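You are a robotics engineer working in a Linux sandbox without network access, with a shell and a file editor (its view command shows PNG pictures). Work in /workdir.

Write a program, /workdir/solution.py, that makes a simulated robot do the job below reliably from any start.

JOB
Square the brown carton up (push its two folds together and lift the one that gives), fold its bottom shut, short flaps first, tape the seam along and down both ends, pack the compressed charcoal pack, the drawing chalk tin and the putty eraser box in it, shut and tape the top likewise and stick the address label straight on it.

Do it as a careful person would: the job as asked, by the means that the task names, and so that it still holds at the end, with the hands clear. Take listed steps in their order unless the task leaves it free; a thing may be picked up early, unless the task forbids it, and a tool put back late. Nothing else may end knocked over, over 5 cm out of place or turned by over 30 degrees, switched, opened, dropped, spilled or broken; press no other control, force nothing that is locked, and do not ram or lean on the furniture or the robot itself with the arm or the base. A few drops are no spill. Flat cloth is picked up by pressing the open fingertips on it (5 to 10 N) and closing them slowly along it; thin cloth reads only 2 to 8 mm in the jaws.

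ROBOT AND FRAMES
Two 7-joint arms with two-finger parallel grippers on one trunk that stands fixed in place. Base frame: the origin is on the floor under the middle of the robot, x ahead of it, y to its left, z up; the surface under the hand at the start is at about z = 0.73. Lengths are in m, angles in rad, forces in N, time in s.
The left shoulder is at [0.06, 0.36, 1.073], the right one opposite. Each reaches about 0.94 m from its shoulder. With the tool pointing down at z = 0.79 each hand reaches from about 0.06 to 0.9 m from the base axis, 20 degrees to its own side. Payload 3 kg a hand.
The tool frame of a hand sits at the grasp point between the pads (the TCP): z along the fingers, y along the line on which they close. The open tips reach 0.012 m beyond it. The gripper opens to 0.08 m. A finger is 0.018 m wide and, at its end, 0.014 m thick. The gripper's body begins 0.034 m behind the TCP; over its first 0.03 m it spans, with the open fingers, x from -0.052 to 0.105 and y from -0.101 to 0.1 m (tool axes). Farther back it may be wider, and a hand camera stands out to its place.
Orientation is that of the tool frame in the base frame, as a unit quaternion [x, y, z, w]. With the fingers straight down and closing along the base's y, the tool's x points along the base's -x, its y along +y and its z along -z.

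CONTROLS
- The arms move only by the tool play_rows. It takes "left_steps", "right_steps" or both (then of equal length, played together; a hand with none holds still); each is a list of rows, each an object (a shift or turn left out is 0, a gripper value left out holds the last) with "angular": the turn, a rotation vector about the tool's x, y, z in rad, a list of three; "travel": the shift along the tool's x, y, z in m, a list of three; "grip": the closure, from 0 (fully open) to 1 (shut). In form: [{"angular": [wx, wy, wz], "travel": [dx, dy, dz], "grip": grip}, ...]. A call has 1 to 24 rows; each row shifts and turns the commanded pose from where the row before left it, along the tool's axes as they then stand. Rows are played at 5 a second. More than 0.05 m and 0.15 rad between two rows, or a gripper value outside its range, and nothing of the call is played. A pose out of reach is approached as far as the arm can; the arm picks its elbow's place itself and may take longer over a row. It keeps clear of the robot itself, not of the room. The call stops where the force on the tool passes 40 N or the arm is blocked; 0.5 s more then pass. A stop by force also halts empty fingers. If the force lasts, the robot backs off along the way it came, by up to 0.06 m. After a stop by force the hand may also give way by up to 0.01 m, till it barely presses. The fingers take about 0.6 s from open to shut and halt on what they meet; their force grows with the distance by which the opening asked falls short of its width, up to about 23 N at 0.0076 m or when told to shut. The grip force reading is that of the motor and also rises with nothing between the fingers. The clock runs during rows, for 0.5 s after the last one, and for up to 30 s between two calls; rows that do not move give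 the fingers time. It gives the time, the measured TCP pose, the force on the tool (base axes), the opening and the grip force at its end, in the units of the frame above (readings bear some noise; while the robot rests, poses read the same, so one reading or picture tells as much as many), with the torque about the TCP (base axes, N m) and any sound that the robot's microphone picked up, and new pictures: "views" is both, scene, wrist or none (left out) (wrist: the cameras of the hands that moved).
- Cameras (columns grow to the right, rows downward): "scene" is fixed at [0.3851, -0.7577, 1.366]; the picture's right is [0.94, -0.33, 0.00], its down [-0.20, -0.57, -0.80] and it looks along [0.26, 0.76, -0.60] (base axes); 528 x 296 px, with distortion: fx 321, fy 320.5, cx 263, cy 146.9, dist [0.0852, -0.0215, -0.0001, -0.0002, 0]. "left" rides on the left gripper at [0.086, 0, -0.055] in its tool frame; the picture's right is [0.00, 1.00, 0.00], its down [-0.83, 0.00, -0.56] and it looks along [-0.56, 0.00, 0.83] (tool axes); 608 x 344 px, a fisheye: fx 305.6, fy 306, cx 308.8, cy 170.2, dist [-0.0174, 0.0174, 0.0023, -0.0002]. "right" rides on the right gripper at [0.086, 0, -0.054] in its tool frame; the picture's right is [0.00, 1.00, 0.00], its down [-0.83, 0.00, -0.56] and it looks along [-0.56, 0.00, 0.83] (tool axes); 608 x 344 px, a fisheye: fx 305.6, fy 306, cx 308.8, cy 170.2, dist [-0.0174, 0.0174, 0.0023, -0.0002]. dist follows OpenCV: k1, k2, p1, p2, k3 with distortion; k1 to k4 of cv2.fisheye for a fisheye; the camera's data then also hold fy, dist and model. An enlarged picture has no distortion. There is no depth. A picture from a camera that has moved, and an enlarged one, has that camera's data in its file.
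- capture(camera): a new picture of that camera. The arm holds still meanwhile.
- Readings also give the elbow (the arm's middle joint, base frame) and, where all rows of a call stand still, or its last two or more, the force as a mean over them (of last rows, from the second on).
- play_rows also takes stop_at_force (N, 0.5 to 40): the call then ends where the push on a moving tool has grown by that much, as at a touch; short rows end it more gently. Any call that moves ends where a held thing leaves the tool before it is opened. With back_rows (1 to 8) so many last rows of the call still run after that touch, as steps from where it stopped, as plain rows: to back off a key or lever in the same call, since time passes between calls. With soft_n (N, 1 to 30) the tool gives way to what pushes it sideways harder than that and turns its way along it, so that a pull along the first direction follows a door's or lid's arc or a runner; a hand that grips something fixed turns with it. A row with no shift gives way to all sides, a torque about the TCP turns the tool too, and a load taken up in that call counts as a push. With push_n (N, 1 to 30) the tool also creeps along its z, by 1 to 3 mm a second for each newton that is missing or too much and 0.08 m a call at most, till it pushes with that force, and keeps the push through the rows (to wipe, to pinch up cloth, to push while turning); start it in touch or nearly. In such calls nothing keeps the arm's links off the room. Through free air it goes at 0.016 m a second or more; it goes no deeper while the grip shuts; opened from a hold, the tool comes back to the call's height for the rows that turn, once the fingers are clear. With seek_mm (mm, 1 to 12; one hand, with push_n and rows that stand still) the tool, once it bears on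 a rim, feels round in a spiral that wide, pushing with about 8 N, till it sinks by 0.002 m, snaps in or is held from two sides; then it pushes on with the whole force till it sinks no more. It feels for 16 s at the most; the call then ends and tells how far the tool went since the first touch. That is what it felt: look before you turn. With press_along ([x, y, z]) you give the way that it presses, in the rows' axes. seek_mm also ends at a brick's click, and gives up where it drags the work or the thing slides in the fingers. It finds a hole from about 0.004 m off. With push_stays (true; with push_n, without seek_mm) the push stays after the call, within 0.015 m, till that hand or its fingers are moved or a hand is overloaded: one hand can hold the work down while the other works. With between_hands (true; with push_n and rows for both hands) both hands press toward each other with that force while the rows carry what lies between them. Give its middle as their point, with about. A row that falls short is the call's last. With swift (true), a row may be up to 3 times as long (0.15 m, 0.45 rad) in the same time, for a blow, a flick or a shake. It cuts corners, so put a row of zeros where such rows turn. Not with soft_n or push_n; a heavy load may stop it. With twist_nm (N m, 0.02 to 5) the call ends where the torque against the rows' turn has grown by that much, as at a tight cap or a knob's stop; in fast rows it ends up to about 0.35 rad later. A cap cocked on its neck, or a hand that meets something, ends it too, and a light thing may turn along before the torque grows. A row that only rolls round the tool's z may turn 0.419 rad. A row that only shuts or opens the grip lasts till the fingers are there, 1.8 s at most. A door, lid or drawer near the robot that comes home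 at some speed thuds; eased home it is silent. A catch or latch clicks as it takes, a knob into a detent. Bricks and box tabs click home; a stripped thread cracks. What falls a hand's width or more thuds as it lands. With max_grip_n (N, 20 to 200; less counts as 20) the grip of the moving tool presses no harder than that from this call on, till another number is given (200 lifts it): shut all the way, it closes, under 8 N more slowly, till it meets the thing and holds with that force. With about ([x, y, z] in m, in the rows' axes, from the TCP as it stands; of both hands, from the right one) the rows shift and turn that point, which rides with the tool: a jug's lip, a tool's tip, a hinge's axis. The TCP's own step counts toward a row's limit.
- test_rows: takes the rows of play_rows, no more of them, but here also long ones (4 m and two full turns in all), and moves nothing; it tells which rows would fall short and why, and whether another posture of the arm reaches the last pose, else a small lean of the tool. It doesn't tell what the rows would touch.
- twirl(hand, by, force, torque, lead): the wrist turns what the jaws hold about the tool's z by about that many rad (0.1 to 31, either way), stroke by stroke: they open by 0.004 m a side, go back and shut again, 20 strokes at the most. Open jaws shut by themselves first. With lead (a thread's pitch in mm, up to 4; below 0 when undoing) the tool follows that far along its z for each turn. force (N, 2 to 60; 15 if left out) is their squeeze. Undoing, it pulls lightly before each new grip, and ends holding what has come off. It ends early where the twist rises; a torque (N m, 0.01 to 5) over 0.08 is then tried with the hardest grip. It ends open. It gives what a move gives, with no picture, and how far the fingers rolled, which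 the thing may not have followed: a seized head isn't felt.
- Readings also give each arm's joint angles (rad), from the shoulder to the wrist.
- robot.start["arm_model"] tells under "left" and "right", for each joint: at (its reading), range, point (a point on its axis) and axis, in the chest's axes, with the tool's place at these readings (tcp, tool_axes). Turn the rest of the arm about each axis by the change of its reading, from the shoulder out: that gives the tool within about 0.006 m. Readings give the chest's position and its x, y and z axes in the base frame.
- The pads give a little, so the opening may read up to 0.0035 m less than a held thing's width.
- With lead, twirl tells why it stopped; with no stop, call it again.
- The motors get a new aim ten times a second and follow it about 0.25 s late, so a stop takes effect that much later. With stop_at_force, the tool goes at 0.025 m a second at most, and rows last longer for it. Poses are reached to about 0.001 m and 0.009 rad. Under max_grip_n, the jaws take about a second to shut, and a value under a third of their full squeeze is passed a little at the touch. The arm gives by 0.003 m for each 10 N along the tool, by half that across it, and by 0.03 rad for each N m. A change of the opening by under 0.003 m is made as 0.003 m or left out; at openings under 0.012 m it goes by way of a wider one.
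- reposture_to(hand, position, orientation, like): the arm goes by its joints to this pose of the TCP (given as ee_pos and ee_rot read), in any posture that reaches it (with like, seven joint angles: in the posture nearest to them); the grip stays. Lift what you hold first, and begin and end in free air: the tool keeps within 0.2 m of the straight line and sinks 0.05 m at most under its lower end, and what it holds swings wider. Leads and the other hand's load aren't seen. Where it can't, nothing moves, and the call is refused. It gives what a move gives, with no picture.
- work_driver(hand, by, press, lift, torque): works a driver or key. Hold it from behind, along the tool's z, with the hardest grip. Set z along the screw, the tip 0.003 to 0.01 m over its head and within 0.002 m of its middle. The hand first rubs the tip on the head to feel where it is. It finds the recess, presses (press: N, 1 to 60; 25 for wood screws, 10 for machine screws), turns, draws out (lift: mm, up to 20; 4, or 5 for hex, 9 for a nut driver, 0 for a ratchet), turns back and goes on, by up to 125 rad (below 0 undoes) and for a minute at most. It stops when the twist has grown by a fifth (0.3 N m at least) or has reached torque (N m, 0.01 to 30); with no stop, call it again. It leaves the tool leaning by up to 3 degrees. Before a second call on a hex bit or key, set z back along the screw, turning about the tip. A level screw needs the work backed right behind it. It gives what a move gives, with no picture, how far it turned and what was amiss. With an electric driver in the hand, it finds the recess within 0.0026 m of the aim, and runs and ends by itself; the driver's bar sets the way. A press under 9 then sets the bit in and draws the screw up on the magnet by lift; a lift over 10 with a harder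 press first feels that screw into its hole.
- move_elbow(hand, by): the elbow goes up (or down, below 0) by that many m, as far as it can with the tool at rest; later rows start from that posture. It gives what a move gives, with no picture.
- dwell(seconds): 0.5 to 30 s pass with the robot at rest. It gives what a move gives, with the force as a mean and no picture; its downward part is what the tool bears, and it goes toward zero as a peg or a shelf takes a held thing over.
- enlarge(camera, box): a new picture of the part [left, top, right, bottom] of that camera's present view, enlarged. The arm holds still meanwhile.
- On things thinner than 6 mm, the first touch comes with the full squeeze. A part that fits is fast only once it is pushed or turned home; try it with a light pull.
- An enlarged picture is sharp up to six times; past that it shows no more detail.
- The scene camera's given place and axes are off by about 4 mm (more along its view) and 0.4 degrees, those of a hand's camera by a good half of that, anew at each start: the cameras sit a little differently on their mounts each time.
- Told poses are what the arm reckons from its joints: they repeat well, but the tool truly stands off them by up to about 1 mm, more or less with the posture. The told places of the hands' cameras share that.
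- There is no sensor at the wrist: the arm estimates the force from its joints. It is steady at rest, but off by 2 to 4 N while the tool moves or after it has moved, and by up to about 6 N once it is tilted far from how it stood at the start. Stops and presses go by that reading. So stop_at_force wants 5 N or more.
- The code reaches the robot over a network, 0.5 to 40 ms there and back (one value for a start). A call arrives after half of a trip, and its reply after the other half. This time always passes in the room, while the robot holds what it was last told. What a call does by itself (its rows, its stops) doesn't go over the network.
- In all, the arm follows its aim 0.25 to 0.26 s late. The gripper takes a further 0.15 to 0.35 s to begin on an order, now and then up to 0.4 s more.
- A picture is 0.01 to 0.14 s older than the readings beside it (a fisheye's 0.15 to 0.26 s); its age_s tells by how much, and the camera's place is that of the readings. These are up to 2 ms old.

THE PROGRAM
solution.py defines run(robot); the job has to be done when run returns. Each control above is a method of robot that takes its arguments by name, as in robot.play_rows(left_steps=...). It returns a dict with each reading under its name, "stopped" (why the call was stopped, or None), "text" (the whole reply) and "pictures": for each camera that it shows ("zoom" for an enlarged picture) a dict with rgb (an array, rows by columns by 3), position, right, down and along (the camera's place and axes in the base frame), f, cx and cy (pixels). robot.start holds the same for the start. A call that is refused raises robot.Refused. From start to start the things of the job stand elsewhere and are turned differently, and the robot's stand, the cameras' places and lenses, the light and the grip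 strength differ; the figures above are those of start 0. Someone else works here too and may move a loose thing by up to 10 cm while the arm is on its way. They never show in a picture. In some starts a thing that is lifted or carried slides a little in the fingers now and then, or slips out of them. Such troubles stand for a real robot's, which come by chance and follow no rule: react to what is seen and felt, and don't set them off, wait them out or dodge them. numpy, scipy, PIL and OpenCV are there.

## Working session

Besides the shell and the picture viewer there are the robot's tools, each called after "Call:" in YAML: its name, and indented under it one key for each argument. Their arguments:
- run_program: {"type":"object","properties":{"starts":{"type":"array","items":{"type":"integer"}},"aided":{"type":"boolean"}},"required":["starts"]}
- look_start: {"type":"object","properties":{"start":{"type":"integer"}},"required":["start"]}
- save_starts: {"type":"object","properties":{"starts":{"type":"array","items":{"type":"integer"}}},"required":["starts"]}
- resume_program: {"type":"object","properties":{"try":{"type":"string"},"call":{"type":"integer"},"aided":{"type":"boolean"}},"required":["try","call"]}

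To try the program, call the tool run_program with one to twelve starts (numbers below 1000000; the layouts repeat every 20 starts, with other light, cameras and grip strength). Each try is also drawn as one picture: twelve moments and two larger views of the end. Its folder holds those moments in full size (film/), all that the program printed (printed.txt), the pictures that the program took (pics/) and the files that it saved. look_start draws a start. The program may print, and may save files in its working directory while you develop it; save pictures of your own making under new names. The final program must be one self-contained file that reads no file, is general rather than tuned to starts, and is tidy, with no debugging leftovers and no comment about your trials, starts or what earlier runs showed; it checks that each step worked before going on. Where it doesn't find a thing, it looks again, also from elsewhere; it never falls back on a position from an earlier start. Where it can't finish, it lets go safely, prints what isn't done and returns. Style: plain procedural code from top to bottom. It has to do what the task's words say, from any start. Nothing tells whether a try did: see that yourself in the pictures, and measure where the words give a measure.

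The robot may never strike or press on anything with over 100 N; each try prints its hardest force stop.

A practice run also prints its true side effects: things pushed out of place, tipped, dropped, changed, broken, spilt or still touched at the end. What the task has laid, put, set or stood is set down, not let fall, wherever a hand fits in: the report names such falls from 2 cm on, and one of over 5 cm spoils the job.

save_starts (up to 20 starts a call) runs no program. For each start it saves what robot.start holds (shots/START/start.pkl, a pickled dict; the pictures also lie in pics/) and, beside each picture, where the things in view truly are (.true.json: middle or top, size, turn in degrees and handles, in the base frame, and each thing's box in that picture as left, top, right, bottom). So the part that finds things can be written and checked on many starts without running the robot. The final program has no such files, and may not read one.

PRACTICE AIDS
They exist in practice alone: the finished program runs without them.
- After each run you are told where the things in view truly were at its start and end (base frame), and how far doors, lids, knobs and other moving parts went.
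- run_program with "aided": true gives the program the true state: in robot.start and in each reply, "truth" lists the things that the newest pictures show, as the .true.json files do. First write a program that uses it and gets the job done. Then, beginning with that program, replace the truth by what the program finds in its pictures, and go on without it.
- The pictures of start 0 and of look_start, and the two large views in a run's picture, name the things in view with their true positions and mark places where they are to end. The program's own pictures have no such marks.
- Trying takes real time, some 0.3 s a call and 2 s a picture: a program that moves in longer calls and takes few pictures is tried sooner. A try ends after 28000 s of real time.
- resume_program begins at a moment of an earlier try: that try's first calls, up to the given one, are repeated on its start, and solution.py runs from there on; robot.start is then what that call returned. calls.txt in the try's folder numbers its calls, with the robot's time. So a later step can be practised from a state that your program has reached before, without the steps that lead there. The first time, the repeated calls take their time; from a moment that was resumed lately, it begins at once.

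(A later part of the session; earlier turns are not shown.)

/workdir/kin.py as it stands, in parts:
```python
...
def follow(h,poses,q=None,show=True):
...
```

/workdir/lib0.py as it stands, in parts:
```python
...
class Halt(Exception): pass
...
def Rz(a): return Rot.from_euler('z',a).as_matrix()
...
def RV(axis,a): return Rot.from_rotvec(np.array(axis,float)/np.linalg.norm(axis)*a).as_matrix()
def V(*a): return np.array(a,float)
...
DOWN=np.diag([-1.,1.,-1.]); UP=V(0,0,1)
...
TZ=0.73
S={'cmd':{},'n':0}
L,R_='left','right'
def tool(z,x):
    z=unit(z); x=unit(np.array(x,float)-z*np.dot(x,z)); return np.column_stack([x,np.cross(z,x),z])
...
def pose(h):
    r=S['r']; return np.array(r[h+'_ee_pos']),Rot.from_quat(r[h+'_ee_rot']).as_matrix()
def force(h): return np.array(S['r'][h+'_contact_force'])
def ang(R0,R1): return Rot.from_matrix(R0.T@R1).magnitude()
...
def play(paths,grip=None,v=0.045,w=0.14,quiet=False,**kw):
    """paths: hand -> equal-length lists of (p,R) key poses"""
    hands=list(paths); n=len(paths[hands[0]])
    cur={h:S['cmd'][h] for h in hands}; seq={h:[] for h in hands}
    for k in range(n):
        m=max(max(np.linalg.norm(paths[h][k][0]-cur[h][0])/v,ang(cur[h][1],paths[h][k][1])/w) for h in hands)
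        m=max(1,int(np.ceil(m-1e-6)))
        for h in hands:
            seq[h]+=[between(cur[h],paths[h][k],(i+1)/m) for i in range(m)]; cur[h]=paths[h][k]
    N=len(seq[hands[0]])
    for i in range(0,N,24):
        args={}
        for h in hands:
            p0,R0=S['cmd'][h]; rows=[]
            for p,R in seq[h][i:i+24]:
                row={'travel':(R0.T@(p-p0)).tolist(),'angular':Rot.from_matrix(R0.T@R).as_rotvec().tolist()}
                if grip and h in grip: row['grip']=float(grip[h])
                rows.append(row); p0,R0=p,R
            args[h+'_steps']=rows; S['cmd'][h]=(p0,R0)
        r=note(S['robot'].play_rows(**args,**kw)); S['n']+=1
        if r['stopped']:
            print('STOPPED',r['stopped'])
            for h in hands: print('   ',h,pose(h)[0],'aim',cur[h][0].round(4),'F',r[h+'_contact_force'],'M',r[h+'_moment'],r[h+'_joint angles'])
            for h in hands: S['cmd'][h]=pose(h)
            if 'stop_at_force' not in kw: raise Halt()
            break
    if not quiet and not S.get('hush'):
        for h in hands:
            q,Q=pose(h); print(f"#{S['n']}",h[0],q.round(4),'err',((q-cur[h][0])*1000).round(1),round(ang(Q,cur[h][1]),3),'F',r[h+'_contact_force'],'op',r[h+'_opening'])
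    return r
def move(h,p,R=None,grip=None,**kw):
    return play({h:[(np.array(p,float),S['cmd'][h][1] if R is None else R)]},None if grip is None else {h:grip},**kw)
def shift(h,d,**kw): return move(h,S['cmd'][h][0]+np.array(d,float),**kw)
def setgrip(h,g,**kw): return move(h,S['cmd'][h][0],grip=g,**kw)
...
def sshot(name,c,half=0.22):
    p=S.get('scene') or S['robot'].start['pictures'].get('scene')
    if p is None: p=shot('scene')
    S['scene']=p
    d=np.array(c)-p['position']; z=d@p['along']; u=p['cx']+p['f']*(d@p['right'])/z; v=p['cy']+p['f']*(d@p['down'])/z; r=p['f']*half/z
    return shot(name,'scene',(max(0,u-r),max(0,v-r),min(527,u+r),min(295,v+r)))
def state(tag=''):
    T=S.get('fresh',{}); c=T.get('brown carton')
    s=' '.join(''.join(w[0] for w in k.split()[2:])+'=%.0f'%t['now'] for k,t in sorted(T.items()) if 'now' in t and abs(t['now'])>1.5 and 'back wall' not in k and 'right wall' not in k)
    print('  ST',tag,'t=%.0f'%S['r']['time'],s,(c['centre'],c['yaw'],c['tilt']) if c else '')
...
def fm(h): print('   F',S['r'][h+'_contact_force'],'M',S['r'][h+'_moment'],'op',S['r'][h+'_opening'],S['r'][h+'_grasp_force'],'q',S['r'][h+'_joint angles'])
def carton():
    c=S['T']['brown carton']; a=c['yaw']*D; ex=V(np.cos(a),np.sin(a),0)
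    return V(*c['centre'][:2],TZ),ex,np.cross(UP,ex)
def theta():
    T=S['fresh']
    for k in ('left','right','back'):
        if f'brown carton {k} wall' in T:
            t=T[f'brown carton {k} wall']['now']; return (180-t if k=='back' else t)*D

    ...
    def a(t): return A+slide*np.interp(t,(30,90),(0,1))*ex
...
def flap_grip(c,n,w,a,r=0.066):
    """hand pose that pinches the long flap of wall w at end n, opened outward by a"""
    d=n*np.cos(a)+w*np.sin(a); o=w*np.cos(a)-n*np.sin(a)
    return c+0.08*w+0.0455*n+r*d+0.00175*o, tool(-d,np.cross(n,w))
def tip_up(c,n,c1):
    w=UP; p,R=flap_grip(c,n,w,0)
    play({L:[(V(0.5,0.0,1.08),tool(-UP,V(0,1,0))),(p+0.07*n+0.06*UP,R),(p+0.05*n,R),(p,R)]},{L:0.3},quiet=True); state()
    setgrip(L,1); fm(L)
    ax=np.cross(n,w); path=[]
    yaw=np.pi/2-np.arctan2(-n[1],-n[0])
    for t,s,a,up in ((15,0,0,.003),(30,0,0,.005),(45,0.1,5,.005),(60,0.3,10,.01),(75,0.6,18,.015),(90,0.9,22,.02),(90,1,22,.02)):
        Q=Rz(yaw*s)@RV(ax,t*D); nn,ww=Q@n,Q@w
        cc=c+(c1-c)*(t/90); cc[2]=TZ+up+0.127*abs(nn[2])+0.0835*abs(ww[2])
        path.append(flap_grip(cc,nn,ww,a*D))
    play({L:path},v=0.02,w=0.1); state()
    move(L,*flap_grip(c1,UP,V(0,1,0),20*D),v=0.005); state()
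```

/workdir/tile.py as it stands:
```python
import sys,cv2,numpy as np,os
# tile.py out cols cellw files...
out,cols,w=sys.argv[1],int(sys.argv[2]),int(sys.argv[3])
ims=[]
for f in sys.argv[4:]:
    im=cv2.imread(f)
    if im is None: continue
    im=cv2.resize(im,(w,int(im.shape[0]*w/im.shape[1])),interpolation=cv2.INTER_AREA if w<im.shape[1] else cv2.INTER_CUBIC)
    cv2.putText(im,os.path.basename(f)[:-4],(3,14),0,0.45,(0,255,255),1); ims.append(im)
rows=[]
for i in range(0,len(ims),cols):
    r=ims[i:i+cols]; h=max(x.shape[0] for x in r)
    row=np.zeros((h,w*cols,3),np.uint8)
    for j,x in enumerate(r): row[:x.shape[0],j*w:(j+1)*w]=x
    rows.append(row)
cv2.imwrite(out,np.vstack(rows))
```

```bash
cd /workdir; python3 tile.py v/a.png 3 420 runs/030_start14/film/*{08,09,10,11}*.png runs/030_start14/s.png 2>&1 | tail -1; ls runs/030_start14 runs/030_start14/film
```

```text
runs/030_start14:
calls.txt
film
film.png
gun.pkl
gun.png
pics
printed.txt
s.pkl
s.png
solution.py

runs/030_start14/film:
00_0s.png
01_6s.png
02_11s.png
03_17s.png
04_23s.png
05_28s.png
06_35s.png
07_44s.png
08_50s.png
09_58s.png
10_64s.png
11_68s.png
```

View /workdir/v/a.png

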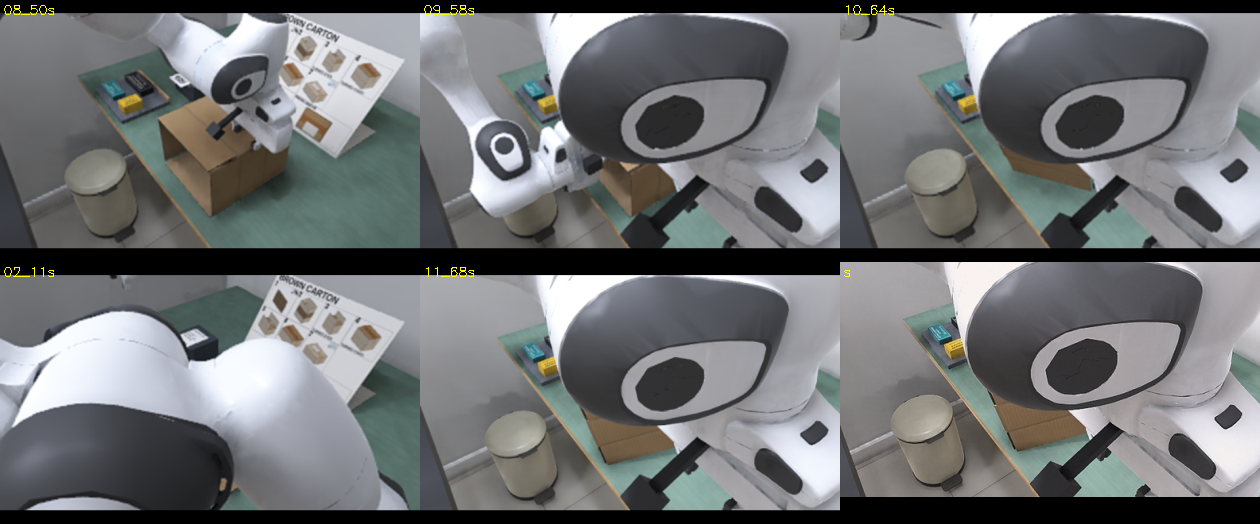

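View /workdir/runs/030_start14/film.png

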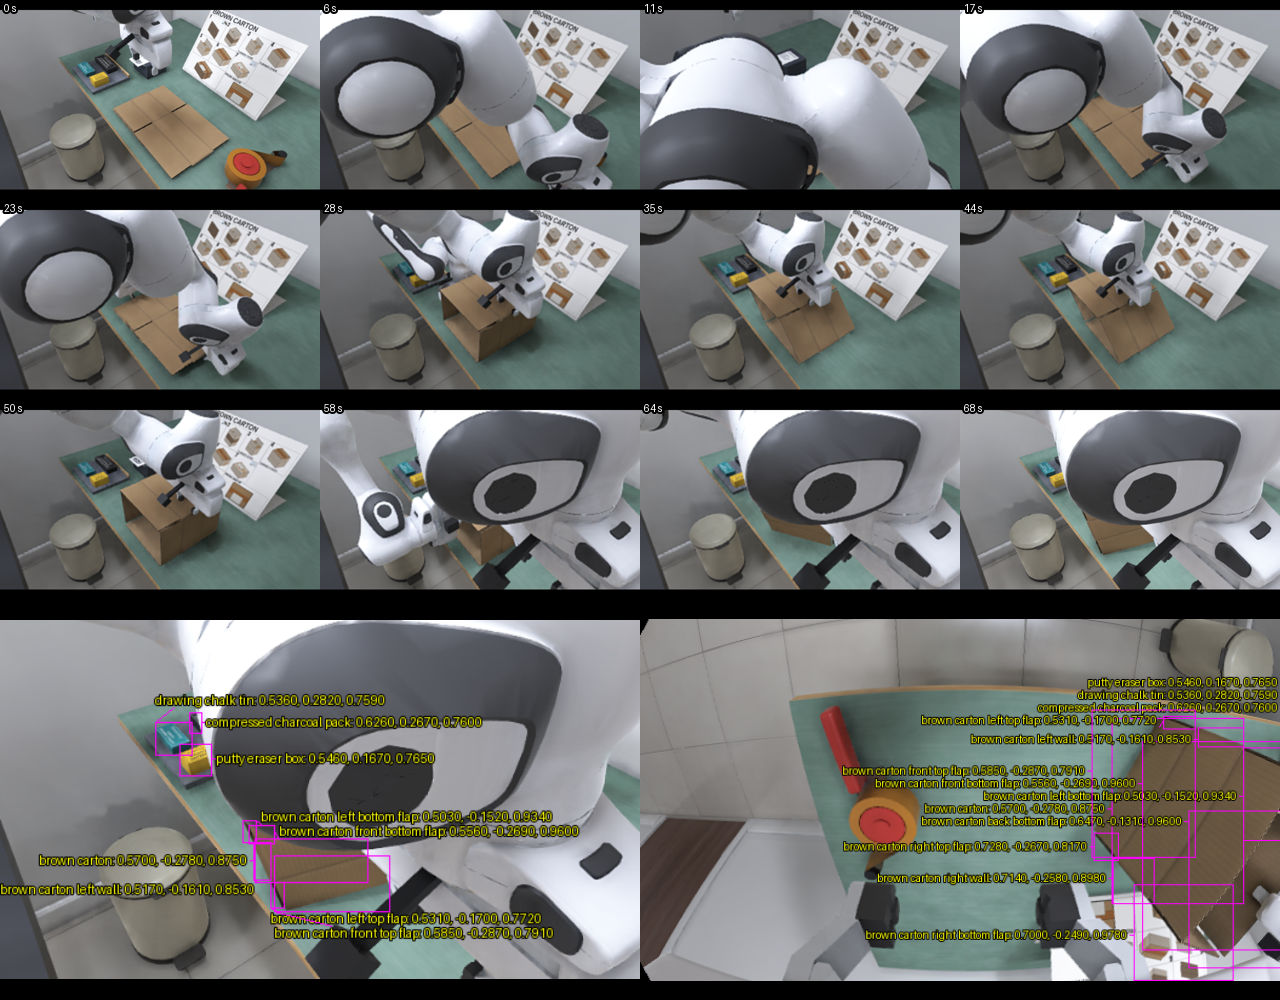

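```bash
cd /workdir; tail -8 runs/030_start14/calls.txt
```

```text
27 50.8 s play_rows
28 52.9 s play_rows
29 57.9 s play_rows
30 59.4 s play_rows
31 64.1 s play_rows
32 66.1 s play_rows
33 67.5 s play_rows
34 67.5 s enlarge
```

```bash
cd /workdir; cat > e1.py <<'EOF'
def job():
    move(R_,V(0.22,-0.55,1.0),DOWN,quiet=True)
    O,ex,ez=carton()
    c=O+0.0835*UP+0.16*np.cos(theta())/2*ex
    c1=V(0.62,-0.22,TZ+0.127)
    tip_up(c,-ez,c1); fm(L)
    sshot('s',c1,0.3); state()
EOF
cat lib0.py e1.py > solution.py
```

```text
(no output)
```

Call:
resume_program:
  try: "030_start14"
  call: 27
  aided: true

```text
start 14: the program ran to its end; ended at 69 s after 8 calls; force stops 0; side effects: parcel back bottom is still touched; picture: runs/031_start14/film.png
truly, at the start (base frame, m): brown carton middle [0.643, -0.105, 0.732], turned -90.0 degrees; compressed charcoal pack middle [0.626, 0.267, 0.76], turned -90.0 degrees; brown carton inside top [0.603, -0.105, 0.813], turned -90.0 degrees; drawing chalk tin middle [0.536, 0.282, 0.759], turned -90.0 degrees; putty eraser box middle [0.546, 0.167, 0.765], turned 0.0 degrees; address label middle [0.76, 0.14, 0.805], turned -90.0 degrees; order board middle [0.581, 0.237, 0.746], turned -90.0 degrees; brown carton front bottom flap middle [0.557, -0.105, 0.732], turned to 0.0 degrees (shut 90.0, open 0.0); brown carton left bottom flap middle [0.561, -0.075, 0.738], turned to 0.0 degrees (shut 90.0, open 0.0); brown carton left wall middle [0.643, -0.075, 0.738], turned to 2.0 degrees (shut 90.0, open 0.0); brown carton back bottom flap middle [0.557, -0.265, 0.741], turned to 0.0 degrees (shut 90.0, open 0.0); brown carton back wall middle [0.643, -0.265, 0.741], turned to 178.0 degrees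 (shut 90.0, open 0.0); brown carton right bottom flap middle [0.561, -0.295, 0.735], turned to -0.0 degrees (shut 90.0, open 0.0); brown carton right wall middle [0.643, -0.295, 0.735], turned to 2.0 degrees (shut 90.0, open 0.0); brown carton left top flap middle [0.725, -0.075, 0.738], turned to 0.0 degrees (shut 90.0, open 0.0); brown carton front top flap middle [0.729, -0.105, 0.732], turned to 0.0 degrees (shut 90.0, open 0.0)
truly, at the end (base frame, m): brown carton middle [0.571, -0.278, 0.875], turned -26.0 degrees; compressed charcoal pack middle [0.626, 0.267, 0.76], turned -90.0 degrees; drawing chalk tin middle [0.536, 0.282, 0.759], turned -90.0 degrees; putty eraser box middle [0.546, 0.167, 0.765], turned 0.0 degrees; address label middle [0.76, 0.14, 0.805], turned -90.0 degrees; brown carton back bottom flap middle [0.646, -0.131, 0.961], turned to -1.7 degrees (shut 90.0, open 0.0); brown carton back wall middle [0.66, -0.141, 0.876], turned to 97.5 degrees (shut 90.0, open 0.0); brown carton right bottom flap middle [0.7, -0.249, 0.979], turned to -0.0 degrees (shut 90.0, open 0.0); brown carton left bottom flap middle [0.503, -0.153, 0.934], turned to -0.0 degrees (shut 90.0, open 0.0); brown carton front bottom flap middle [0.556, -0.269, 0.96], turned to 0.1 degrees (shut 90.0, open 0.0); brown carton right wall middle [0.714, -0.257, 0.898], turned to 82.5 degrees (shut 90.0, open 0.0); brown carton left wall middle [0.517, -0.162, 0.853], turned to 82.5 degrees (shut 90.0, open 0.0); brown carton back top flap middle [0.675, -0.15, 0.792], turned to 0.0 degrees (shut 90.0, open 0.0); brown carton right top flap middle [0.728, -0.266, 0.817], turned to -0.0 degrees (shut 90.0, open 0.0); brown carton left top flap middle [0.531, -0.17, 0.773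], turned to -0.0 degrees (shut 90.0, open 0.0); brown carton front top flap middle [0.586, -0.287, 0.791], turned to 0.2 degrees (shut 90.0, open 0.0)
truly, parts that move: brown carton front bottom flap turns from 90 (shut) to 0 (open) degrees: 0 at the start, 0 to 0.1 on the way, 0.1 at the end; brown carton left bottom flap turns from 90 (shut) to 0 (open) degrees: 0 at the start, 0 to 0 on the way, -0 at the end; brown carton left wall turns from 90 (shut) to 0 (open) degrees: 2 at the start, 2 to 135 on the way, 82.5 at the end; brown carton back bottom flap turns from 90 (shut) to 0 (open) degrees: 0 at the start, -2.4 to 0.1 on the way, -1.7 at the end; brown carton back wall turns from 90 (shut) to 0 (open) degrees: 178 at the start, 45 to 178 on the way, 97.5 at the end; brown carton right bottom flap turns from 90 (shut) to 0 (open) degrees: -0 at the start, -0 to -0 on the way, -0 at the end; brown carton right wall turns from 90 (shut) to 0 (open) degrees: 2 at the start, 2 to 135 on the way, 82.5 at the end; brown carton left top flap turns from 90 (shut) to 0 (open) degrees: 0 at the start, 0 to 0 on the way, -0 at the end
  ST  t=59 lw=92 ([0.644, -0.204, 0.732], -90.0, 0)
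#3 l [ 0.5327 -0.2013  0.8955] err [ 0.2 -0.1  0.2] 0.003 F [2.2, -1.1, 1.4] op 0.0032
   F [2.2, -1.1, 1.4] M [-0.05, -0.26, 0.2] op 0.0032 35.0 q [0.834, 0.836, 0.311, 1.721, -2.129, 1.445, 0.934]
#5 l [ 0.638  -0.1312  1.0042] err [ 18.  -17.5  21.2] 0.55 F [0.9, -1.0, 0.3] op 0.0032
  ST  t=67 bbf=-2 lw=82 ([0.563, -0.282, 0.897], -26.0, 92)
#6 l [ 0.6432 -0.1294  0.9859] err [ 23.2 -13.6  22. ] 0.55 F [0.0, -0.9, -0.1] op 0.0032
  ST  t=69 bbf=-2 lw=82 ([0.571, -0.278, 0.875], -26.0, 91)
   F [0.0, -0.9, -0.1] M [0.21, 0.12, 0.11] op 0.0032 35.1 q [0.168, 0.78, 0.735, 1.395, -0.6, 0.969, 0.541]
  ST  t=69 bbf=-2 lw=82 ([0.571, -0.278, 0.875], -26.0, 91)
```

```bash
cd /workdir; cat > fl.sh <<'EOF'
d=$(ls -d /workdir/runs/* | tail -1); f=""; for i in "$@"; do f="$f $(ls $d/film/${i}_*.png $d/$i.png 2>/dev/null)"; done; python3 /workdir/tile.py /workdir/v/a.png 3 420 $f
EOF
sh fl.sh 07 08 09 10 11 s
```

```text
(no output)
```

View /workdir/v/a.png

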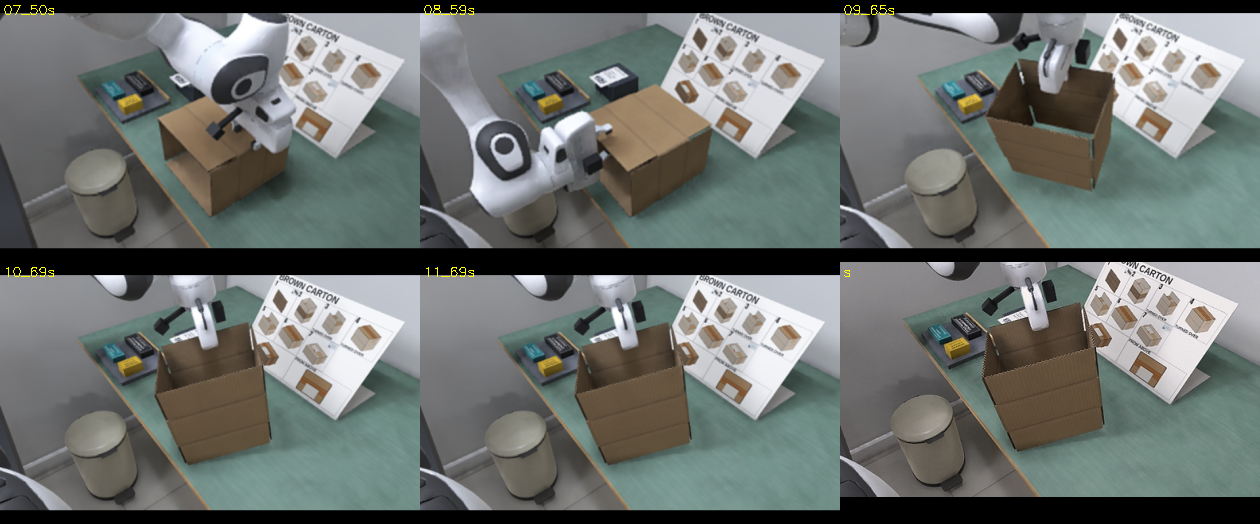

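```bash
cd /workdir; python3 - <<'EOF'
s=open('lib0.py').read()
s=s.replace("""        if r['stopped']:
""","""        if not r['stopped'] and any(np.linalg.norm(pose(h)[0]-S['cmd'][h][0])>0.02 or ang(pose(h)[1],S['cmd'][h][1])>0.08 for h in hands):
            print('SHORT',r['text'][:700]); raise Halt()
        if r['stopped']:
""")
s=s.replace("if 'stop_at_force' not in kw: raise Halt()","if 'stop_at_force' not in kw: raise Halt()")
open('lib0.py','w').write(s)
EOF
cat lib0.py e1.py > solution.py
```

```text
(no output)
```

Call:
resume_program:
  try: "030_start14"
  call: 27
  aided: true

```text
start 14: the program ran to its end; ended at 65 s after 5 calls; force stops 0; side effects: parcel back bottom is still touched; picture: runs/032_start14/film.png
truly, at the start (base frame, m): brown carton middle [0.643, -0.105, 0.732], turned -90.0 degrees; compressed charcoal pack middle [0.626, 0.267, 0.76], turned -90.0 degrees; brown carton inside top [0.603, -0.105, 0.813], turned -90.0 degrees; drawing chalk tin middle [0.536, 0.282, 0.759], turned -90.0 degrees; putty eraser box middle [0.546, 0.167, 0.765], turned 0.0 degrees; address label middle [0.76, 0.14, 0.805], turned -90.0 degrees; order board middle [0.581, 0.237, 0.746], turned -90.0 degrees; brown carton front bottom flap middle [0.557, -0.105, 0.732], turned to 0.0 degrees (shut 90.0, open 0.0); brown carton left bottom flap middle [0.561, -0.075, 0.738], turned to 0.0 degrees (shut 90.0, open 0.0); brown carton left wall middle [0.643, -0.075, 0.738], turned to 2.0 degrees (shut 90.0, open 0.0); brown carton back bottom flap middle [0.557, -0.265, 0.741], turned to 0.0 degrees (shut 90.0, open 0.0); brown carton back wall middle [0.643, -0.265, 0.741], turned to 178.0 degrees (shut 90.0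, open 0.0); brown carton right bottom flap middle [0.561, -0.295, 0.735], turned to -0.0 degrees (shut 90.0, open 0.0); brown carton right wall middle [0.643, -0.295, 0.735], turned to 2.0 degrees (shut 90.0, open 0.0); brown carton left top flap middle [0.725, -0.075, 0.738], turned to 0.0 degrees (shut 90.0, open 0.0); brown carton front top flap middle [0.729, -0.105, 0.732], turned to 0.0 degrees (shut 90.0, open 0.0)
truly, at the end (base frame, m): brown carton middle [0.543, -0.252, 0.875], turned -58.0 degrees; compressed charcoal pack middle [0.626, 0.267, 0.76], turned -90.0 degrees; brown carton inside top [0.598, -0.215, 0.937], turned -58.0 degrees; drawing chalk tin middle [0.536, 0.282, 0.759], turned -90.0 degrees; putty eraser box middle [0.546, 0.167, 0.765], turned 0.0 degrees; address label middle [0.76, 0.14, 0.805], turned -90.0 degrees; brown carton back bottom flap middle [0.655, -0.185, 1.007], turned to -1.6 degrees (shut 90.0, open 0.0); brown carton back wall middle [0.678, -0.173, 0.924], turned to 92.4 degrees (shut 90.0, open 0.0); brown carton right bottom flap middle [0.648, -0.319, 0.981], turned to -0.0 degrees (shut 90.0, open 0.0); brown carton left bottom flap middle [0.529, -0.13, 0.975], turned to -0.0 degrees (shut 90.0, open 0.0); brown carton front bottom flap middle [0.52, -0.264, 0.957], turned to 0.1 degrees (shut 90.0, open 0.0); brown carton right wall middle [0.67, -0.307, 0.902], turned to 87.6 degrees (shut 90.0, open 0.0); brown carton left wall middle [0.551, -0.118, 0.897], turned to 87.6 degrees (shut 90.0, open 0.0); brown carton back top flap middle [0.701, -0.161, 0.842], turned to 0.0 degrees (shut 90.0, open 0.0); brown carton right top flap middle [0.692, -0.295, 0.823], turned to -0.0 degrees (shut 90.0, open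 0.0); brown carton left top flap middle [0.573, -0.106, 0.818], turned to -0.0 degrees (shut 90.0, open 0.0)
truly, parts that move: brown carton front bottom flap turns from 90 (shut) to 0 (open) degrees: 0 at the start, 0 to 0.1 on the way, 0.1 at the end; brown carton left bottom flap turns from 90 (shut) to 0 (open) degrees: 0 at the start, 0 to 0 on the way, -0 at the end; brown carton left wall turns from 90 (shut) to 0 (open) degrees: 2 at the start, 2 to 92 on the way, 87.6 at the end; brown carton back bottom flap turns from 90 (shut) to 0 (open) degrees: 0 at the start, -1.6 to 0.1 on the way, -1.6 at the end; brown carton back wall turns from 90 (shut) to 0 (open) degrees: 178 at the start, 88 to 178 on the way, 92.4 at the end; brown carton right bottom flap turns from 90 (shut) to 0 (open) degrees: -0 at the start, -0 to -0 on the way, -0 at the end; brown carton right wall turns from 90 (shut) to 0 (open) degrees: 2 at the start, 2 to 92 on the way, 87.6 at the end; brown carton left top flap turns from 90 (shut) to 0 (open) degrees: 0 at the start, 0 to 0 on the way, -0 at the end
  ST  t=59 lw=92 ([0.644, -0.204, 0.732], -90.0, 0)
#3 l [ 0.5327 -0.2013  0.8955] err [ 0.2 -0.1  0.2] 0.003 F [2.2, -1.1, 1.4] op 0.0032
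   F [2.2, -1.1, 1.4] M [-0.05, -0.26, 0.2] op 0.0032 35.0 q [0.834, 0.836, 0.311, 1.721, -2.129, 1.445, 0.934]
SHORT time: 64.8
left_ee_pos: [0.6505, -0.1911, 1.0309]
left_ee_rot: [0.479, 0.867, 0.116, 0.077]
left_contact_force: [1.6, -0.4, -0.2]
left_moment: [0.14, 0.04, 0.12]
left_opening: 0.0032
left_grasp_force: 35.2
left_joint angles: [0.667, 1.175, 0.651, 0.414, -0.867, 1.578, -0.103]
left_elbow: [0.278, 0.1249, 1.1349]
left hand out of reach, approached as far as the arm can: row 18 (row 18: the arm is stretched; short by 0.003 m and 0.035 rad)
right_ee_pos: [0.2193, -0.5491, 1.0003]
right_ee_rot: [-0.002, 1.0, -0.002, -0.001]
right_contact_force: [0.1, 0.6, 0.1]
right_moment: [0.04, 0.08, 0.16]
right_opening: 0.05
right_grasp_force: 0.1
right_joint angles: [-0.443, -1.072, -0.485, 3.028, -0.464, 1.
  ST halt t=65 bbf=-2 lw=88 ([0.543, -0.252, 0.875], -58.0, 72)
```

```bash
cd /workdir; python3 - <<'EOF'
s=open('lib0.py').read()
s=s.replace("""if not r['stopped'] and any(np.linalg.norm(pose(h)[0]-S['cmd'][h][0])>0.02 or ang(pose(h)[1],S['cmd'][h][1])>0.08 for h in hands):
            print('SHORT',r['text'][:700]); raise Halt()""","""extra=[l for l in r['text'].split('\\n') if not l.startswith(('time','left_','right_','chest'))]
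        if extra and not r['stopped']: print('TEXT',extra)
        if not r['stopped'] and any(np.linalg.norm(pose(h)[0]-S['cmd'][h][0])>0.02 or ang(pose(h)[1],S['cmd'][h][1])>0.08 for h in hands):
            print('SHORT',[(pose(h)[0],S['r'][h+'_joint angles']) for h in hands]); raise Halt()""")
s=s.replace("((15,0,0,.003),(30,0,0,.005),(45,0.1,5,.005),(60,0.3,10,.01),(75,0.6,18,.015),(90,0.9,22,.02),(90,1,22,.02))","((15,0,0,.003),(30,0.15,0,.008),(45,0.35,0,.01),(60,0.6,0,.01),(75,0.8,0,.012),(90,1,1,.015))")
s=s.replace("cc=c+(c1-c)*(t/90);","cc=c+(c1-c)*(t/90)-V(0.03,0,0)*np.sin(2*t*D);")
s=s.replace("V(0,1,0),20*D),v=0.005)","V(0,1,0),0),v=0.005)")
s+='''
def tip_pose(pt,R,gap,side,edge=0):
    """pose that puts the pad-side tip edge of one finger at pt"""
    return pt-R@V(edge,side*gap/2,0.012),R
'''
open('lib0.py','w').write(s)
EOF
cat > e1.py <<'EOF'
def job():
    S['hush']=1
    move(R_,V(0.22,-0.55,1.0),DOWN,quiet=True)
    O,ex,ez=carton()
    c=O+0.0835*UP+0.16*np.cos(theta())/2*ex
    c1=V(0.62,-0.2,TZ+0.127)
    tip_up(c,-ez,c1); fm(L)
    sshot('s0',c1,0.3); state()
    R=tool(-UP,V(0,-1,0)); gap=0.08
    for e in (V(-1,0,0),V(1,0,0)):
        H=c1+0.11*e+0.042*UP+V(0,-0.02,0); side=np.sign(-e@R[:,1])
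        P=lambda i,z:tip_pose(H-e*i+z*UP,R,gap,side)
        play({R_:[(V(H[0],-0.4,1.1),R),P(-0.03,0.12),P(-0.03,0.05)]},{R_:0}); state()
        for i,z in ((0,0.05),(0.028,0.05),(0.028,0.003),(0.028,0.06),(0.028,-0.015),(0.028,0.06),(0.028,-0.03),(0.028,0.06)):
            move(R_,*P(i,z),v=0.015); state('%g %g'%(i,z))
        move(R_,*P(0.028,0.12)); fm(R_)
        move(R_,V(H[0],-0.4,1.1),R)
    move(R_,V(0.22,-0.55,1.0),DOWN,quiet=True)
    sshot('s',c1,0.3); state()
EOF
cat lib0.py e1.py > solution.py
```

```text
(no output)
```

Call:
resume_program:
  try: "030_start14"
  call: 27
  aided: true

```text
start 14: the program ran to its end; ended at 65 s after 5 calls; force stops 0; side effects: parcel back bottom is still touched; picture: runs/033_start14/film.png
truly, at the start (base frame, m): brown carton middle [0.643, -0.105, 0.732], turned -90.0 degrees; compressed charcoal pack middle [0.626, 0.267, 0.76], turned -90.0 degrees; brown carton inside top [0.603, -0.105, 0.813], turned -90.0 degrees; drawing chalk tin middle [0.536, 0.282, 0.759], turned -90.0 degrees; putty eraser box middle [0.546, 0.167, 0.765], turned 0.0 degrees; address label middle [0.76, 0.14, 0.805], turned -90.0 degrees; order board middle [0.581, 0.237, 0.746], turned -90.0 degrees; brown carton front bottom flap middle [0.557, -0.105, 0.732], turned to 0.0 degrees (shut 90.0, open 0.0); brown carton left bottom flap middle [0.561, -0.075, 0.738], turned to 0.0 degrees (shut 90.0, open 0.0); brown carton left wall middle [0.643, -0.075, 0.738], turned to 2.0 degrees (shut 90.0, open 0.0); brown carton back bottom flap middle [0.557, -0.265, 0.741], turned to 0.0 degrees (shut 90.0, open 0.0); brown carton back wall middle [0.643, -0.265, 0.741], turned to 178.0 degrees (shut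 90.0, open 0.0); brown carton right bottom flap middle [0.561, -0.295, 0.735], turned to -0.0 degrees (shut 90.0, open 0.0); brown carton right wall middle [0.643, -0.295, 0.735], turned to 2.0 degrees (shut 90.0, open 0.0); brown carton left top flap middle [0.725, -0.075, 0.738], turned to 0.0 degrees (shut 90.0, open 0.0); brown carton front top flap middle [0.729, -0.105, 0.732], turned to 0.0 degrees (shut 90.0, open 0.0)
truly, at the end (base frame, m): brown carton middle [0.553, -0.245, 0.845], turned -39.0 degrees; compressed charcoal pack middle [0.626, 0.267, 0.76], turned -90.0 degrees; brown carton inside top [0.582, -0.208, 0.924], turned -39.0 degrees; drawing chalk tin middle [0.536, 0.282, 0.759], turned -90.0 degrees; putty eraser box middle [0.546, 0.167, 0.765], turned 0.0 degrees; address label middle [0.76, 0.14, 0.805], turned -90.0 degrees; brown carton back bottom flap middle [0.613, -0.178, 1.008], turned to -0.6 degrees (shut 90.0, open 0.0); brown carton back wall middle [0.644, -0.142, 0.936], turned to 92.1 degrees (shut 90.0, open 0.0); brown carton right bottom flap middle [0.655, -0.299, 0.96], turned to -0.0 degrees (shut 90.0, open 0.0); brown carton left bottom flap middle [0.483, -0.157, 0.958], turned to -0.0 degrees (shut 90.0, open 0.0); brown carton front bottom flap middle [0.522, -0.281, 0.918], turned to 0.1 degrees (shut 90.0, open 0.0); brown carton right wall middle [0.685, -0.265, 0.892], turned to 87.9 degrees (shut 90.0, open 0.0); brown carton left wall middle [0.512, -0.122, 0.889], turned to 87.9 degrees (shut 90.0, open 0.0); brown carton back top flap middle [0.674, -0.106, 0.863], turned to 0.0 degrees (shut 90.0, open 0.0); brown carton right top flap middle [0.714, -0.23, 0.823], turned to -0.0 degrees (shut 90.0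, open 0.0); brown carton left top flap middle [0.542, -0.088, 0.821], turned to -0.0 degrees (shut 90.0, open 0.0)
truly, parts that move: brown carton front bottom flap turns from 90 (shut) to 0 (open) degrees: 0 at the start, 0 to 0.1 on the way, 0.1 at the end; brown carton left bottom flap turns from 90 (shut) to 0 (open) degrees: 0 at the start, 0 to 0 on the way, -0 at the end; brown carton left wall turns from 90 (shut) to 0 (open) degrees: 2 at the start, 2 to 92 on the way, 87.9 at the end; brown carton back bottom flap turns from 90 (shut) to 0 (open) degrees: 0 at the start, -0.6 to 0 on the way, -0.6 at the end; brown carton back wall turns from 90 (shut) to 0 (open) degrees: 178 at the start, 88 to 178 on the way, 92.1 at the end; brown carton right bottom flap turns from 90 (shut) to 0 (open) degrees: -0 at the start, -0 to -0 on the way, -0 at the end; brown carton right wall turns from 90 (shut) to 0 (open) degrees: 2 at the start, 2 to 92 on the way, 87.9 at the end; brown carton left top flap turns from 90 (shut) to 0 (open) degrees: 0 at the start, 0 to 0 on the way, -0 at the end
TEXT ["right joints allow a turn about the tool's z of: [2.618, -3.665]"]
TEXT ["left joints allow a turn about the tool's z of: [4.538, -1.571]"]
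  ST  t=59 lw=92 ([0.644, -0.204, 0.732], -90.0, 0)
TEXT ["left joints allow a turn about the tool's z of: [4.538, -1.571]"]
   F [2.3, -0.8, 1.2] M [0.06, -0.32, 0.11] op 0.0032 35.1 q [0.833, 0.833, 0.311, 1.724, -2.129, 1.442, 0.937]
TEXT ['left hand out of reach, approached as far as the arm can: row 17 (row 17: the arm is stretched; short by 0.006 m and 0.07 rad)', "left joints allow a turn about the tool's z of: [3.84, -1.745]"]
SHORT [(array([ 0.6056, -0.1909,  1.0289]), [0.787, 1.14, 0.555, 0.489, -1.047, 1.751, 0.297])]
  ST halt t=65 lw=88 ([0.553, -0.245, 0.845], -39.0, 57)
```

```bash
cd /workdir; sed -i "s/('time','left_','right_','chest')/('time','left_','right_','chest','left joints','right joints')/" lib0.py
cat > t1.py <<'EOF'
import kin, numpy as np
exec(open('lib0.py').read())
for h in (L,R_): kin.M[h]['range'][3][0]=0.5
n=V(-1,0,0); w=UP; ax=np.cross(n,w)
for x0,y0,x1 in ((0.50,-0.25,0.52),(0.66,-0.22,0.67)):
  for flip,yaw in ((1,90),(-1,-90)):
    print('--',x0,y0,flip,yaw)
    c=V(x0,y0,0.8135); c1=V(x1,-0.2,0.857); F=np.diag([flip,flip,1.])
    p,R=flap_grip(c,n,w,0); R=R@F
    path=[(V(0.4,-0.3,1.05),tool(-UP,V(0,flip,0))),(p+0.06*n,R),(p,R)]
    for t,s in ((45,0.35),(75,0.8),(90,1)):
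        Q=Rz(yaw*D*s)@RV(ax,t*D); nn,ww=Q@n,Q@w
        cc=c+(c1-c)*(t/90); cc[2]=TZ+0.01+0.127*abs(nn[2])+0.0835*abs(ww[2]); p,R=flap_grip(cc,nn,ww,0); path.append((p,R@F))
    kin.follow('right',path)
EOF
python3 t1.py
```

```text
-- 0.5 -0.25 1 90
r [ 0.4  -0.3   1.05] err 0.000 marg 0.35 [-0.53 -0.78  0.66  2.69  0.49  1.16  1.33] wrist [ 0.31 -0.28  1.26] elb [-0.07 -0.23  1.34]
r [ 0.33 -0.25  0.9 ] err 0.000 marg 0.04 [-0.14 -1.68  2.73  2.79  2.72 -0.21  1.57] wrist [ 0.12 -0.25  0.81] elb [-0.24 -0.28  0.96]
r [ 0.39 -0.25  0.9 ] err 0.115 marg 0.00 [-0.17 -1.73  2.69  2.73  2.8  -0.03  1.48] wrist [ 0.13 -0.23  0.8 ] elb [-0.23 -0.27  0.95]
r [ 0.49 -0.24  1.03] err 0.000 marg 0.29 [-0.67 -0.7   1.01  2.75  1.77  0.63 -0.01] wrist [ 0.32 -0.24  1.17] elb [-0.03 -0.2   1.34]
r [ 0.53 -0.16  1.01] err 0.000 marg 0.66 [-0.72 -0.2   1.07  2.37  0.55  0.78  0.28] wrist [ 0.43 -0.21  1.21] elb [ 0.09 -0.29  1.39]
r [ 0.52 -0.12  0.98] err 0.000 marg 0.76 [-0.44  0.06  0.93  2.28 -0.06  0.83  0.53] wrist [ 0.44 -0.16  1.19] elb [ 0.15 -0.33  1.39]
-- 0.5 -0.25 -1 -90
r [ 0.4  -0.3   1.05] err 0.000 marg 0.32 [ 0.28 -0.62 -0.1   2.71 -0.07  1.05 -1.34] wrist [ 0.31 -0.32  1.26] elb [-0.05 -0.4   1.38]
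r [ 0.33 -0.25  0.9 ] err 0.540 marg 0.00 [-2.86  0.05 -1.84  3.04 -1.85  1.48 -3.65] wrist [ 0.06 -0.15  1.02] elb [ 0.05 -0.28  1.39]
r [ 0.39 -0.25  0.9 ] err 0.425 marg 0.00 [-2.86  0.   -2.55  3.04 -2.38  1.48 -3.65] wrist [ 0.19 -0.2   1.02] elb [ 0.11 -0.3   1.39]
r [ 0.49 -0.21  1.03] err 0.863 marg 0.00 [-2.22  0.63 -2.86  2.97 -0.96  0.62 -3.65] wrist [ 0.13 -0.16  1.16] elb [-0.03 -0.44  1.37]
r [ 0.53 -0.26  1.01] err 0.579 marg 0.00 [ 0.33  1.73 -2.83  2.28 -0.15  3.12 -3.65] wrist [ 0.28 -0.42  1.45] elb [ 0.38 -0.28  1.1 ]
r [ 0.52 -0.28  0.98] err 0.681 marg 0.00 [ 0.3   1.73 -2.86  2.79  0.09  3.12 -3.11] wrist [ 0.11 -0.43  1.35] elb [ 0.38 -0.29  1.1 ]
-- 0.66 -0.22 1 90
r [ 0.4  -0.3   1.05] err 0.000 marg 0.35 [-0.53 -0.78  0.66  2.69  0.49  1.16  1.33] wrist [ 0.31 -0.28  1.26] elb [-0.07 -0.23  1.34]
r [ 0.49 -0.22  0.9 ] err 0.253 marg 0.00 [-0.44 -1.73  2.36  2.57  2.86  0.14  1.1 ] wrist [ 0.17 -0.13  0.81] elb [-0.19 -0.18  0.97]
r [ 0.55 -0.22  0.9 ] err 0.279 marg 0.00 [-0.67 -1.73  2.17  2.46  2.86  0.26  0.83] wrist [ 0.23 -0.09  0.85] elb [-0.14 -0.12  0.98]
r [ 0.65 -0.22  1.03] err 0.000 marg 0.76 [-1.45 -0.77  1.56  2.28  1.82  0.82  0.04] wrist [ 0.47 -0.22  1.17] elb [ 0.12 -0.13  1.3 ]
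r [ 0.68 -0.16  1.01] err 0.000 marg 0.68 [-1.78 -1.05  1.62  1.76  1.32  1.45 -0.07] wrist [ 0.59 -0.17  1.21] elb [ 0.2  -0.11  1.23]
r [ 0.67 -0.12  0.98] err 0.000 marg 0.58 [-1.75 -1.15  1.66  1.66  1.16  1.46 -0.22] wrist [ 0.58 -0.1   1.19] elb [ 0.19 -0.09  1.2 ]
-- 0.66 -0.22 -1 -90
r [ 0.4  -0.3   1.05] err 0.000 marg 0.32 [ 0.28 -0.62 -0.1   2.71 -0.07  1.05 -1.34] wrist [ 0.31 -0.32  1.26] elb [-0.05 -0.4   1.38]
r [ 0.49 -0.22  0.9 ] err 0.094 marg 0.00 [-1.   -1.73  2.29  2.83  0.67 -0.58  0.1 ] wrist [ 0.27 -0.29  0.9 ] elb [-0.05 -0.07  0.97]
r [ 0.55 -0.22  0.9 ] err 0.130 marg 0.00 [-1.23 -1.73  2.16  2.67  0.61 -0.58  0.03] wrist [ 0.33 -0.29  0.89] elb [ 0.02 -0.05  0.98]
r [ 0.65 -0.2   1.03] err 0.000 marg 0.75 [-1.42 -0.57  1.7   2.28 -0.25  0.3  -0.35] wrist [ 0.46 -0.18  1.15] elb [ 0.11 -0.17  1.33]
r [ 0.68 -0.25  1.01] err 0.000 marg 0.75 [-1.79 -0.98  1.69  1.79  0.78  1.2  -0.59] wrist [ 0.58 -0.18  1.2 ] elb [ 0.2  -0.12  1.24]
r [ 0.67 -0.28  0.98] err 0.000 marg 0.67 [-1.87 -1.06  1.64  1.84  1.09  1.38 -0.5 ] wrist [ 0.59 -0.24  1.19] elb [ 0.22 -0.12  1.22]
```

```bash
cd /workdir; python3 - <<'EOF'
s=open('lib0.py').read()
a=s.index("    for t,s,a,up in (("); b=s.index("    play({L:path},v=0.02,w=0.1)")
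s=s[:a]+"""    e=flap_grip(c1,UP,V(0,1,0),0)[0]; mid=V(min(c1[0],0.58),c1[1]+0.03,0)
    for t,s,up in ((15,0,.003),(30,0,.008),(45,0,.01),(60,0,.01),(75,0.1,.012),(90,0.4,.015),(90,1,.015)):
        Q=Rz(yaw*s)@RV(ax,t*D); nn,ww=Q@n,Q@w
        q,R=flap_grip(V(0,0,TZ+up+0.127*abs(nn[2])+0.0835*abs(ww[2])),nn,ww,0)
        q[:2]=(p+(mid-p)*t/90+(e-mid)*s)[:2]; path.append((q,R))
"""+s[b:]
open('lib0.py','w').write(s)
EOF
cat lib0.py e1.py > solution.py
```

```text
(no output)
```

Call:
resume_program:
  try: "030_start14"
  call: 27
  aided: true

```text
start 14: the program ran to its end; ended at 77 s after 13 calls; force stops 1, the hardest at 47 N; side effects: parcel back bottom is still touched; parcel left bottom is still touched; picture: runs/034_start14/film.png
truly, at the start (base frame, m): brown carton middle [0.643, -0.105, 0.732], turned -90.0 degrees; compressed charcoal pack middle [0.626, 0.267, 0.76], turned -90.0 degrees; brown carton inside top [0.603, -0.105, 0.813], turned -90.0 degrees; drawing chalk tin middle [0.536, 0.282, 0.759], turned -90.0 degrees; putty eraser box middle [0.546, 0.167, 0.765], turned 0.0 degrees; address label middle [0.76, 0.14, 0.805], turned -90.0 degrees; order board middle [0.581, 0.237, 0.746], turned -90.0 degrees; brown carton front bottom flap middle [0.557, -0.105, 0.732], turned to 0.0 degrees (shut 90.0, open 0.0); brown carton left bottom flap middle [0.561, -0.075, 0.738], turned to 0.0 degrees (shut 90.0, open 0.0); brown carton left wall middle [0.643, -0.075, 0.738], turned to 2.0 degrees (shut 90.0, open 0.0); brown carton back bottom flap middle [0.557, -0.265, 0.741], turned to 0.0 degrees (shut 90.0, open 0.0); brown carton back wall middle [0.643, -0.265, 0.741], turned to 178.0 degrees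 (shut 90.0, open 0.0); brown carton right bottom flap middle [0.561, -0.295, 0.735], turned to -0.0 degrees (shut 90.0, open 0.0); brown carton right wall middle [0.643, -0.295, 0.735], turned to 2.0 degrees (shut 90.0, open 0.0); brown carton left top flap middle [0.725, -0.075, 0.738], turned to 0.0 degrees (shut 90.0, open 0.0); brown carton front top flap middle [0.729, -0.105, 0.732], turned to 0.0 degrees (shut 90.0, open 0.0)
truly, at the end (base frame, m): brown carton middle [0.702, -0.259, 0.856], turned 0.0 degrees; compressed charcoal pack middle [0.626, 0.267, 0.76], turned -90.0 degrees; brown carton inside top [0.701, -0.177, 0.896], turned 0.0 degrees; drawing chalk tin middle [0.536, 0.282, 0.759], turned -90.0 degrees; putty eraser box middle [0.546, 0.167, 0.765], turned 0.0 degrees; address label middle [0.76, 0.14, 0.805], turned -90.0 degrees; brown carton back bottom flap middle [0.62, -0.117, 0.943], turned to -1.1 degrees (shut 90.0, open 0.0); brown carton left bottom flap middle [0.553, -0.188, 0.939], turned to 5.3 degrees (shut 90.0, open 0.0); brown carton left wall middle [0.549, -0.19, 0.856], turned to 120.1 degrees (shut 90.0, open 0.0); brown carton back wall middle [0.62, -0.117, 0.857], turned to 59.9 degrees (shut 90.0, open 0.0); brown carton front bottom flap middle [0.702, -0.259, 0.943], turned to 0.1 degrees (shut 90.0, open 0.0); brown carton right bottom flap middle [0.773, -0.186, 0.939], turned to -0.0 degrees (shut 90.0, open 0.0); brown carton left top flap middle [0.549, -0.19, 0.774], turned to -0.0 degrees (shut 90.0, open 0.0); brown carton back top flap middle [0.62, -0.118, 0.77], turned to 0.5 degrees (shut 90.0, open 0.0); brown carton right wall middle [0.773, -0.186, 0.857], turned to 120.1 degrees (shut 90.0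, open 0.0); brown carton right top flap middle [0.773, -0.186, 0.774], turned to -0.0 degrees (shut 90.0, open 0.0)
truly, parts that move: brown carton front bottom flap turns from 90 (shut) to 0 (open) degrees: 0 at the start, 0 to 0.1 on the way, 0.1 at the end; brown carton left bottom flap turns from 90 (shut) to 0 (open) degrees: 0 at the start, 0 to 10.6 on the way, 5.3 at the end; brown carton left wall turns from 90 (shut) to 0 (open) degrees: 2 at the start, 2 to 120.2 on the way, 120.1 at the end; brown carton back bottom flap turns from 90 (shut) to 0 (open) degrees: 0 at the start, -2.2 to 0.2 on the way, -1.1 at the end; brown carton back wall turns from 90 (shut) to 0 (open) degrees: 178 at the start, 59.8 to 178 on the way, 59.9 at the end; brown carton right bottom flap turns from 90 (shut) to 0 (open) degrees: -0 at the start, -0 to -0 on the way, -0 at the end; brown carton right wall turns from 90 (shut) to 0 (open) degrees: 2 at the start, 2 to 120.2 on the way, 120.1 at the end; brown carton left top flap turns from 90 (shut) to 0 (open) degrees: 0 at the start, 0 to 0 on the way, -0 at the end
  ST  t=59 lw=92 ([0.644, -0.204, 0.732], -90.0, 0)
   F [2.3, -0.8, 1.2] M [0.06, -0.32, 0.11] op 0.0032 35.1 q [0.833, 0.833, 0.311, 1.724, -2.129, 1.442, 0.937]
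  ST  t=68 bbf=-2 lw=86 ([0.605, -0.278, 0.865], 0.0, 87)
  ST  t=69 lw=86 ([0.605, -0.281, 0.856], 0.0, 89)
   F [1.3, 0.1, 1.1] M [0.07, 0.18, 0.11] op 0.0032 34.9 q [0.328, 0.768, 0.552, 1.3, -0.407, 1.182, 0.901]
  ST  t=69 lw=86 ([0.605, -0.281, 0.856], 0.0, 89)
  ST  t=74 lbf=4 lw=84 ([0.601, -0.281, 0.858], 0.0, 90)
  ST 0 0.05 t=75 lbf=7 lw=100 ([0.648, -0.279, 0.857], 0.0, 90)
  ST 0.028 0.05 t=76 bbf=-2 lbf=11 lw=113 ([0.684, -0.269, 0.856], 1.0, 89)
STOPPED stopped in row 4 (right hand): the force on the tool passed its limit at 47 N (the readings are from after the stop); the commanded pose is now the measured one
    right [ 0.5043 -0.2173  0.9377] aim [ 0.498 -0.22   0.914] F [0.0, 2.5, 4.7] M [-0.09, -0.05, 0.39] [0.625, -0.07, -0.318, 2.567, -0.063, 0.538, -1.206]
  ST halt t=77 lbf=6 lw=120 ([0.702, -0.259, 0.856], 0.0, 90)
```

```bash
cd /workdir; python3 - <<'EOF'
s=open('lib0.py').read()
s=s.replace("def tip_up(c,n,c1):","def tip_up(c,n,c1,psi):\n    w1=V(np.cos(psi),np.sin(psi),0)")
s=s.replace("yaw=np.pi/2-np.arctan2","yaw=psi-np.arctan2").replace("flap_grip(c1,UP,V(0,1,0),0)","flap_grip(c1,UP,w1,0)")
s=s.replace("""flap_grip(c1,UP,w1,0),v=0.005); state()
""","""flap_grip(c1,UP,w1,0),v=0.005); state()
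    setgrip(L,0.5,quiet=True); shift(L,V(0,0,0.04),quiet=True); shift(L,V(-0.08,0.08,0.04),quiet=True); state()
""")
s+='''
def stand():
    """middle, long axis and cross axis of the standing carton from the truth"""
    c=S['T']['brown carton']; a=c['yaw']*D; ex=V(np.cos(a),np.sin(a),0)
    T=S['T']; P=[V(*T['brown carton %s wall'%k]['centre']) for k in ('back',)]
    m=(V(*c['centre'])+P[0])/2
    if ex@V(1,-1,0)<0: ex=-ex
    return m,ex,np.cross(UP,ex)
def short_pose(h,c,l,phi,r=0.04,tau=25*D):
    e=l if h==R_ else -l; w=np.cross(UP,l)
    R=tool(-UP*np.cos(tau)-e*np.sin(tau),-w); side=np.sign(-e@R[:,1])
    d=UP*np.cos(phi*D)-e*np.sin(phi*D); o=e*np.cos(phi*D)+UP*np.sin(phi*D)
    return tip_pose(c+0.11*e+0.042*UP+r*d+0.0035*o,R,0.08,side)
def both(f,seq): return {h:[f(h,*a) for a in seq] for h in (L,R_)}
def lifted(pR,d): return pR[0]+np.array(d,float),pR[1]
'''
open('lib0.py','w').write(s)
EOF
cat > e1.py <<'EOF'
def job():
    S['hush']=1
    move(R_,V(0.22,-0.55,1.0),DOWN,quiet=True)
    O,ex,ez=carton()
    c=O+0.0835*UP+0.16*np.cos(theta())/2*ex
    c1=V(0.6,-0.18,TZ+0.127)
    tip_up(c,-ez,c1,50*D)
    c,l,w=stand(); print(c,l)
    sp=lambda h,phi,r=0.04:short_pose(h,c,l,phi,r)
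    play({h:[lifted(sp(h,-35,0.06),0.1*UP),sp(h,-35,0.06)] for h in (L,R_)},{L:0,R_:0}); state()
    for top in (0,20,45,70,90,110,125,135):
        play(both(sp,[(a,) for a in range(top-30,top+1,10)]),v=0.01); state('at %d'%top); print(force(L),force(R_))
        if top==90: sshot('s0',c,0.3)
        if top>=20:
            play(both(sp,[(a,) for a in range(top-10,max(top-90,-30),-10)]),v=0.01); state('rest')
    sshot('s',c1,0.3); state()
EOF
cat lib0.py e1.py > solution.py
```

```text
(no output)
```

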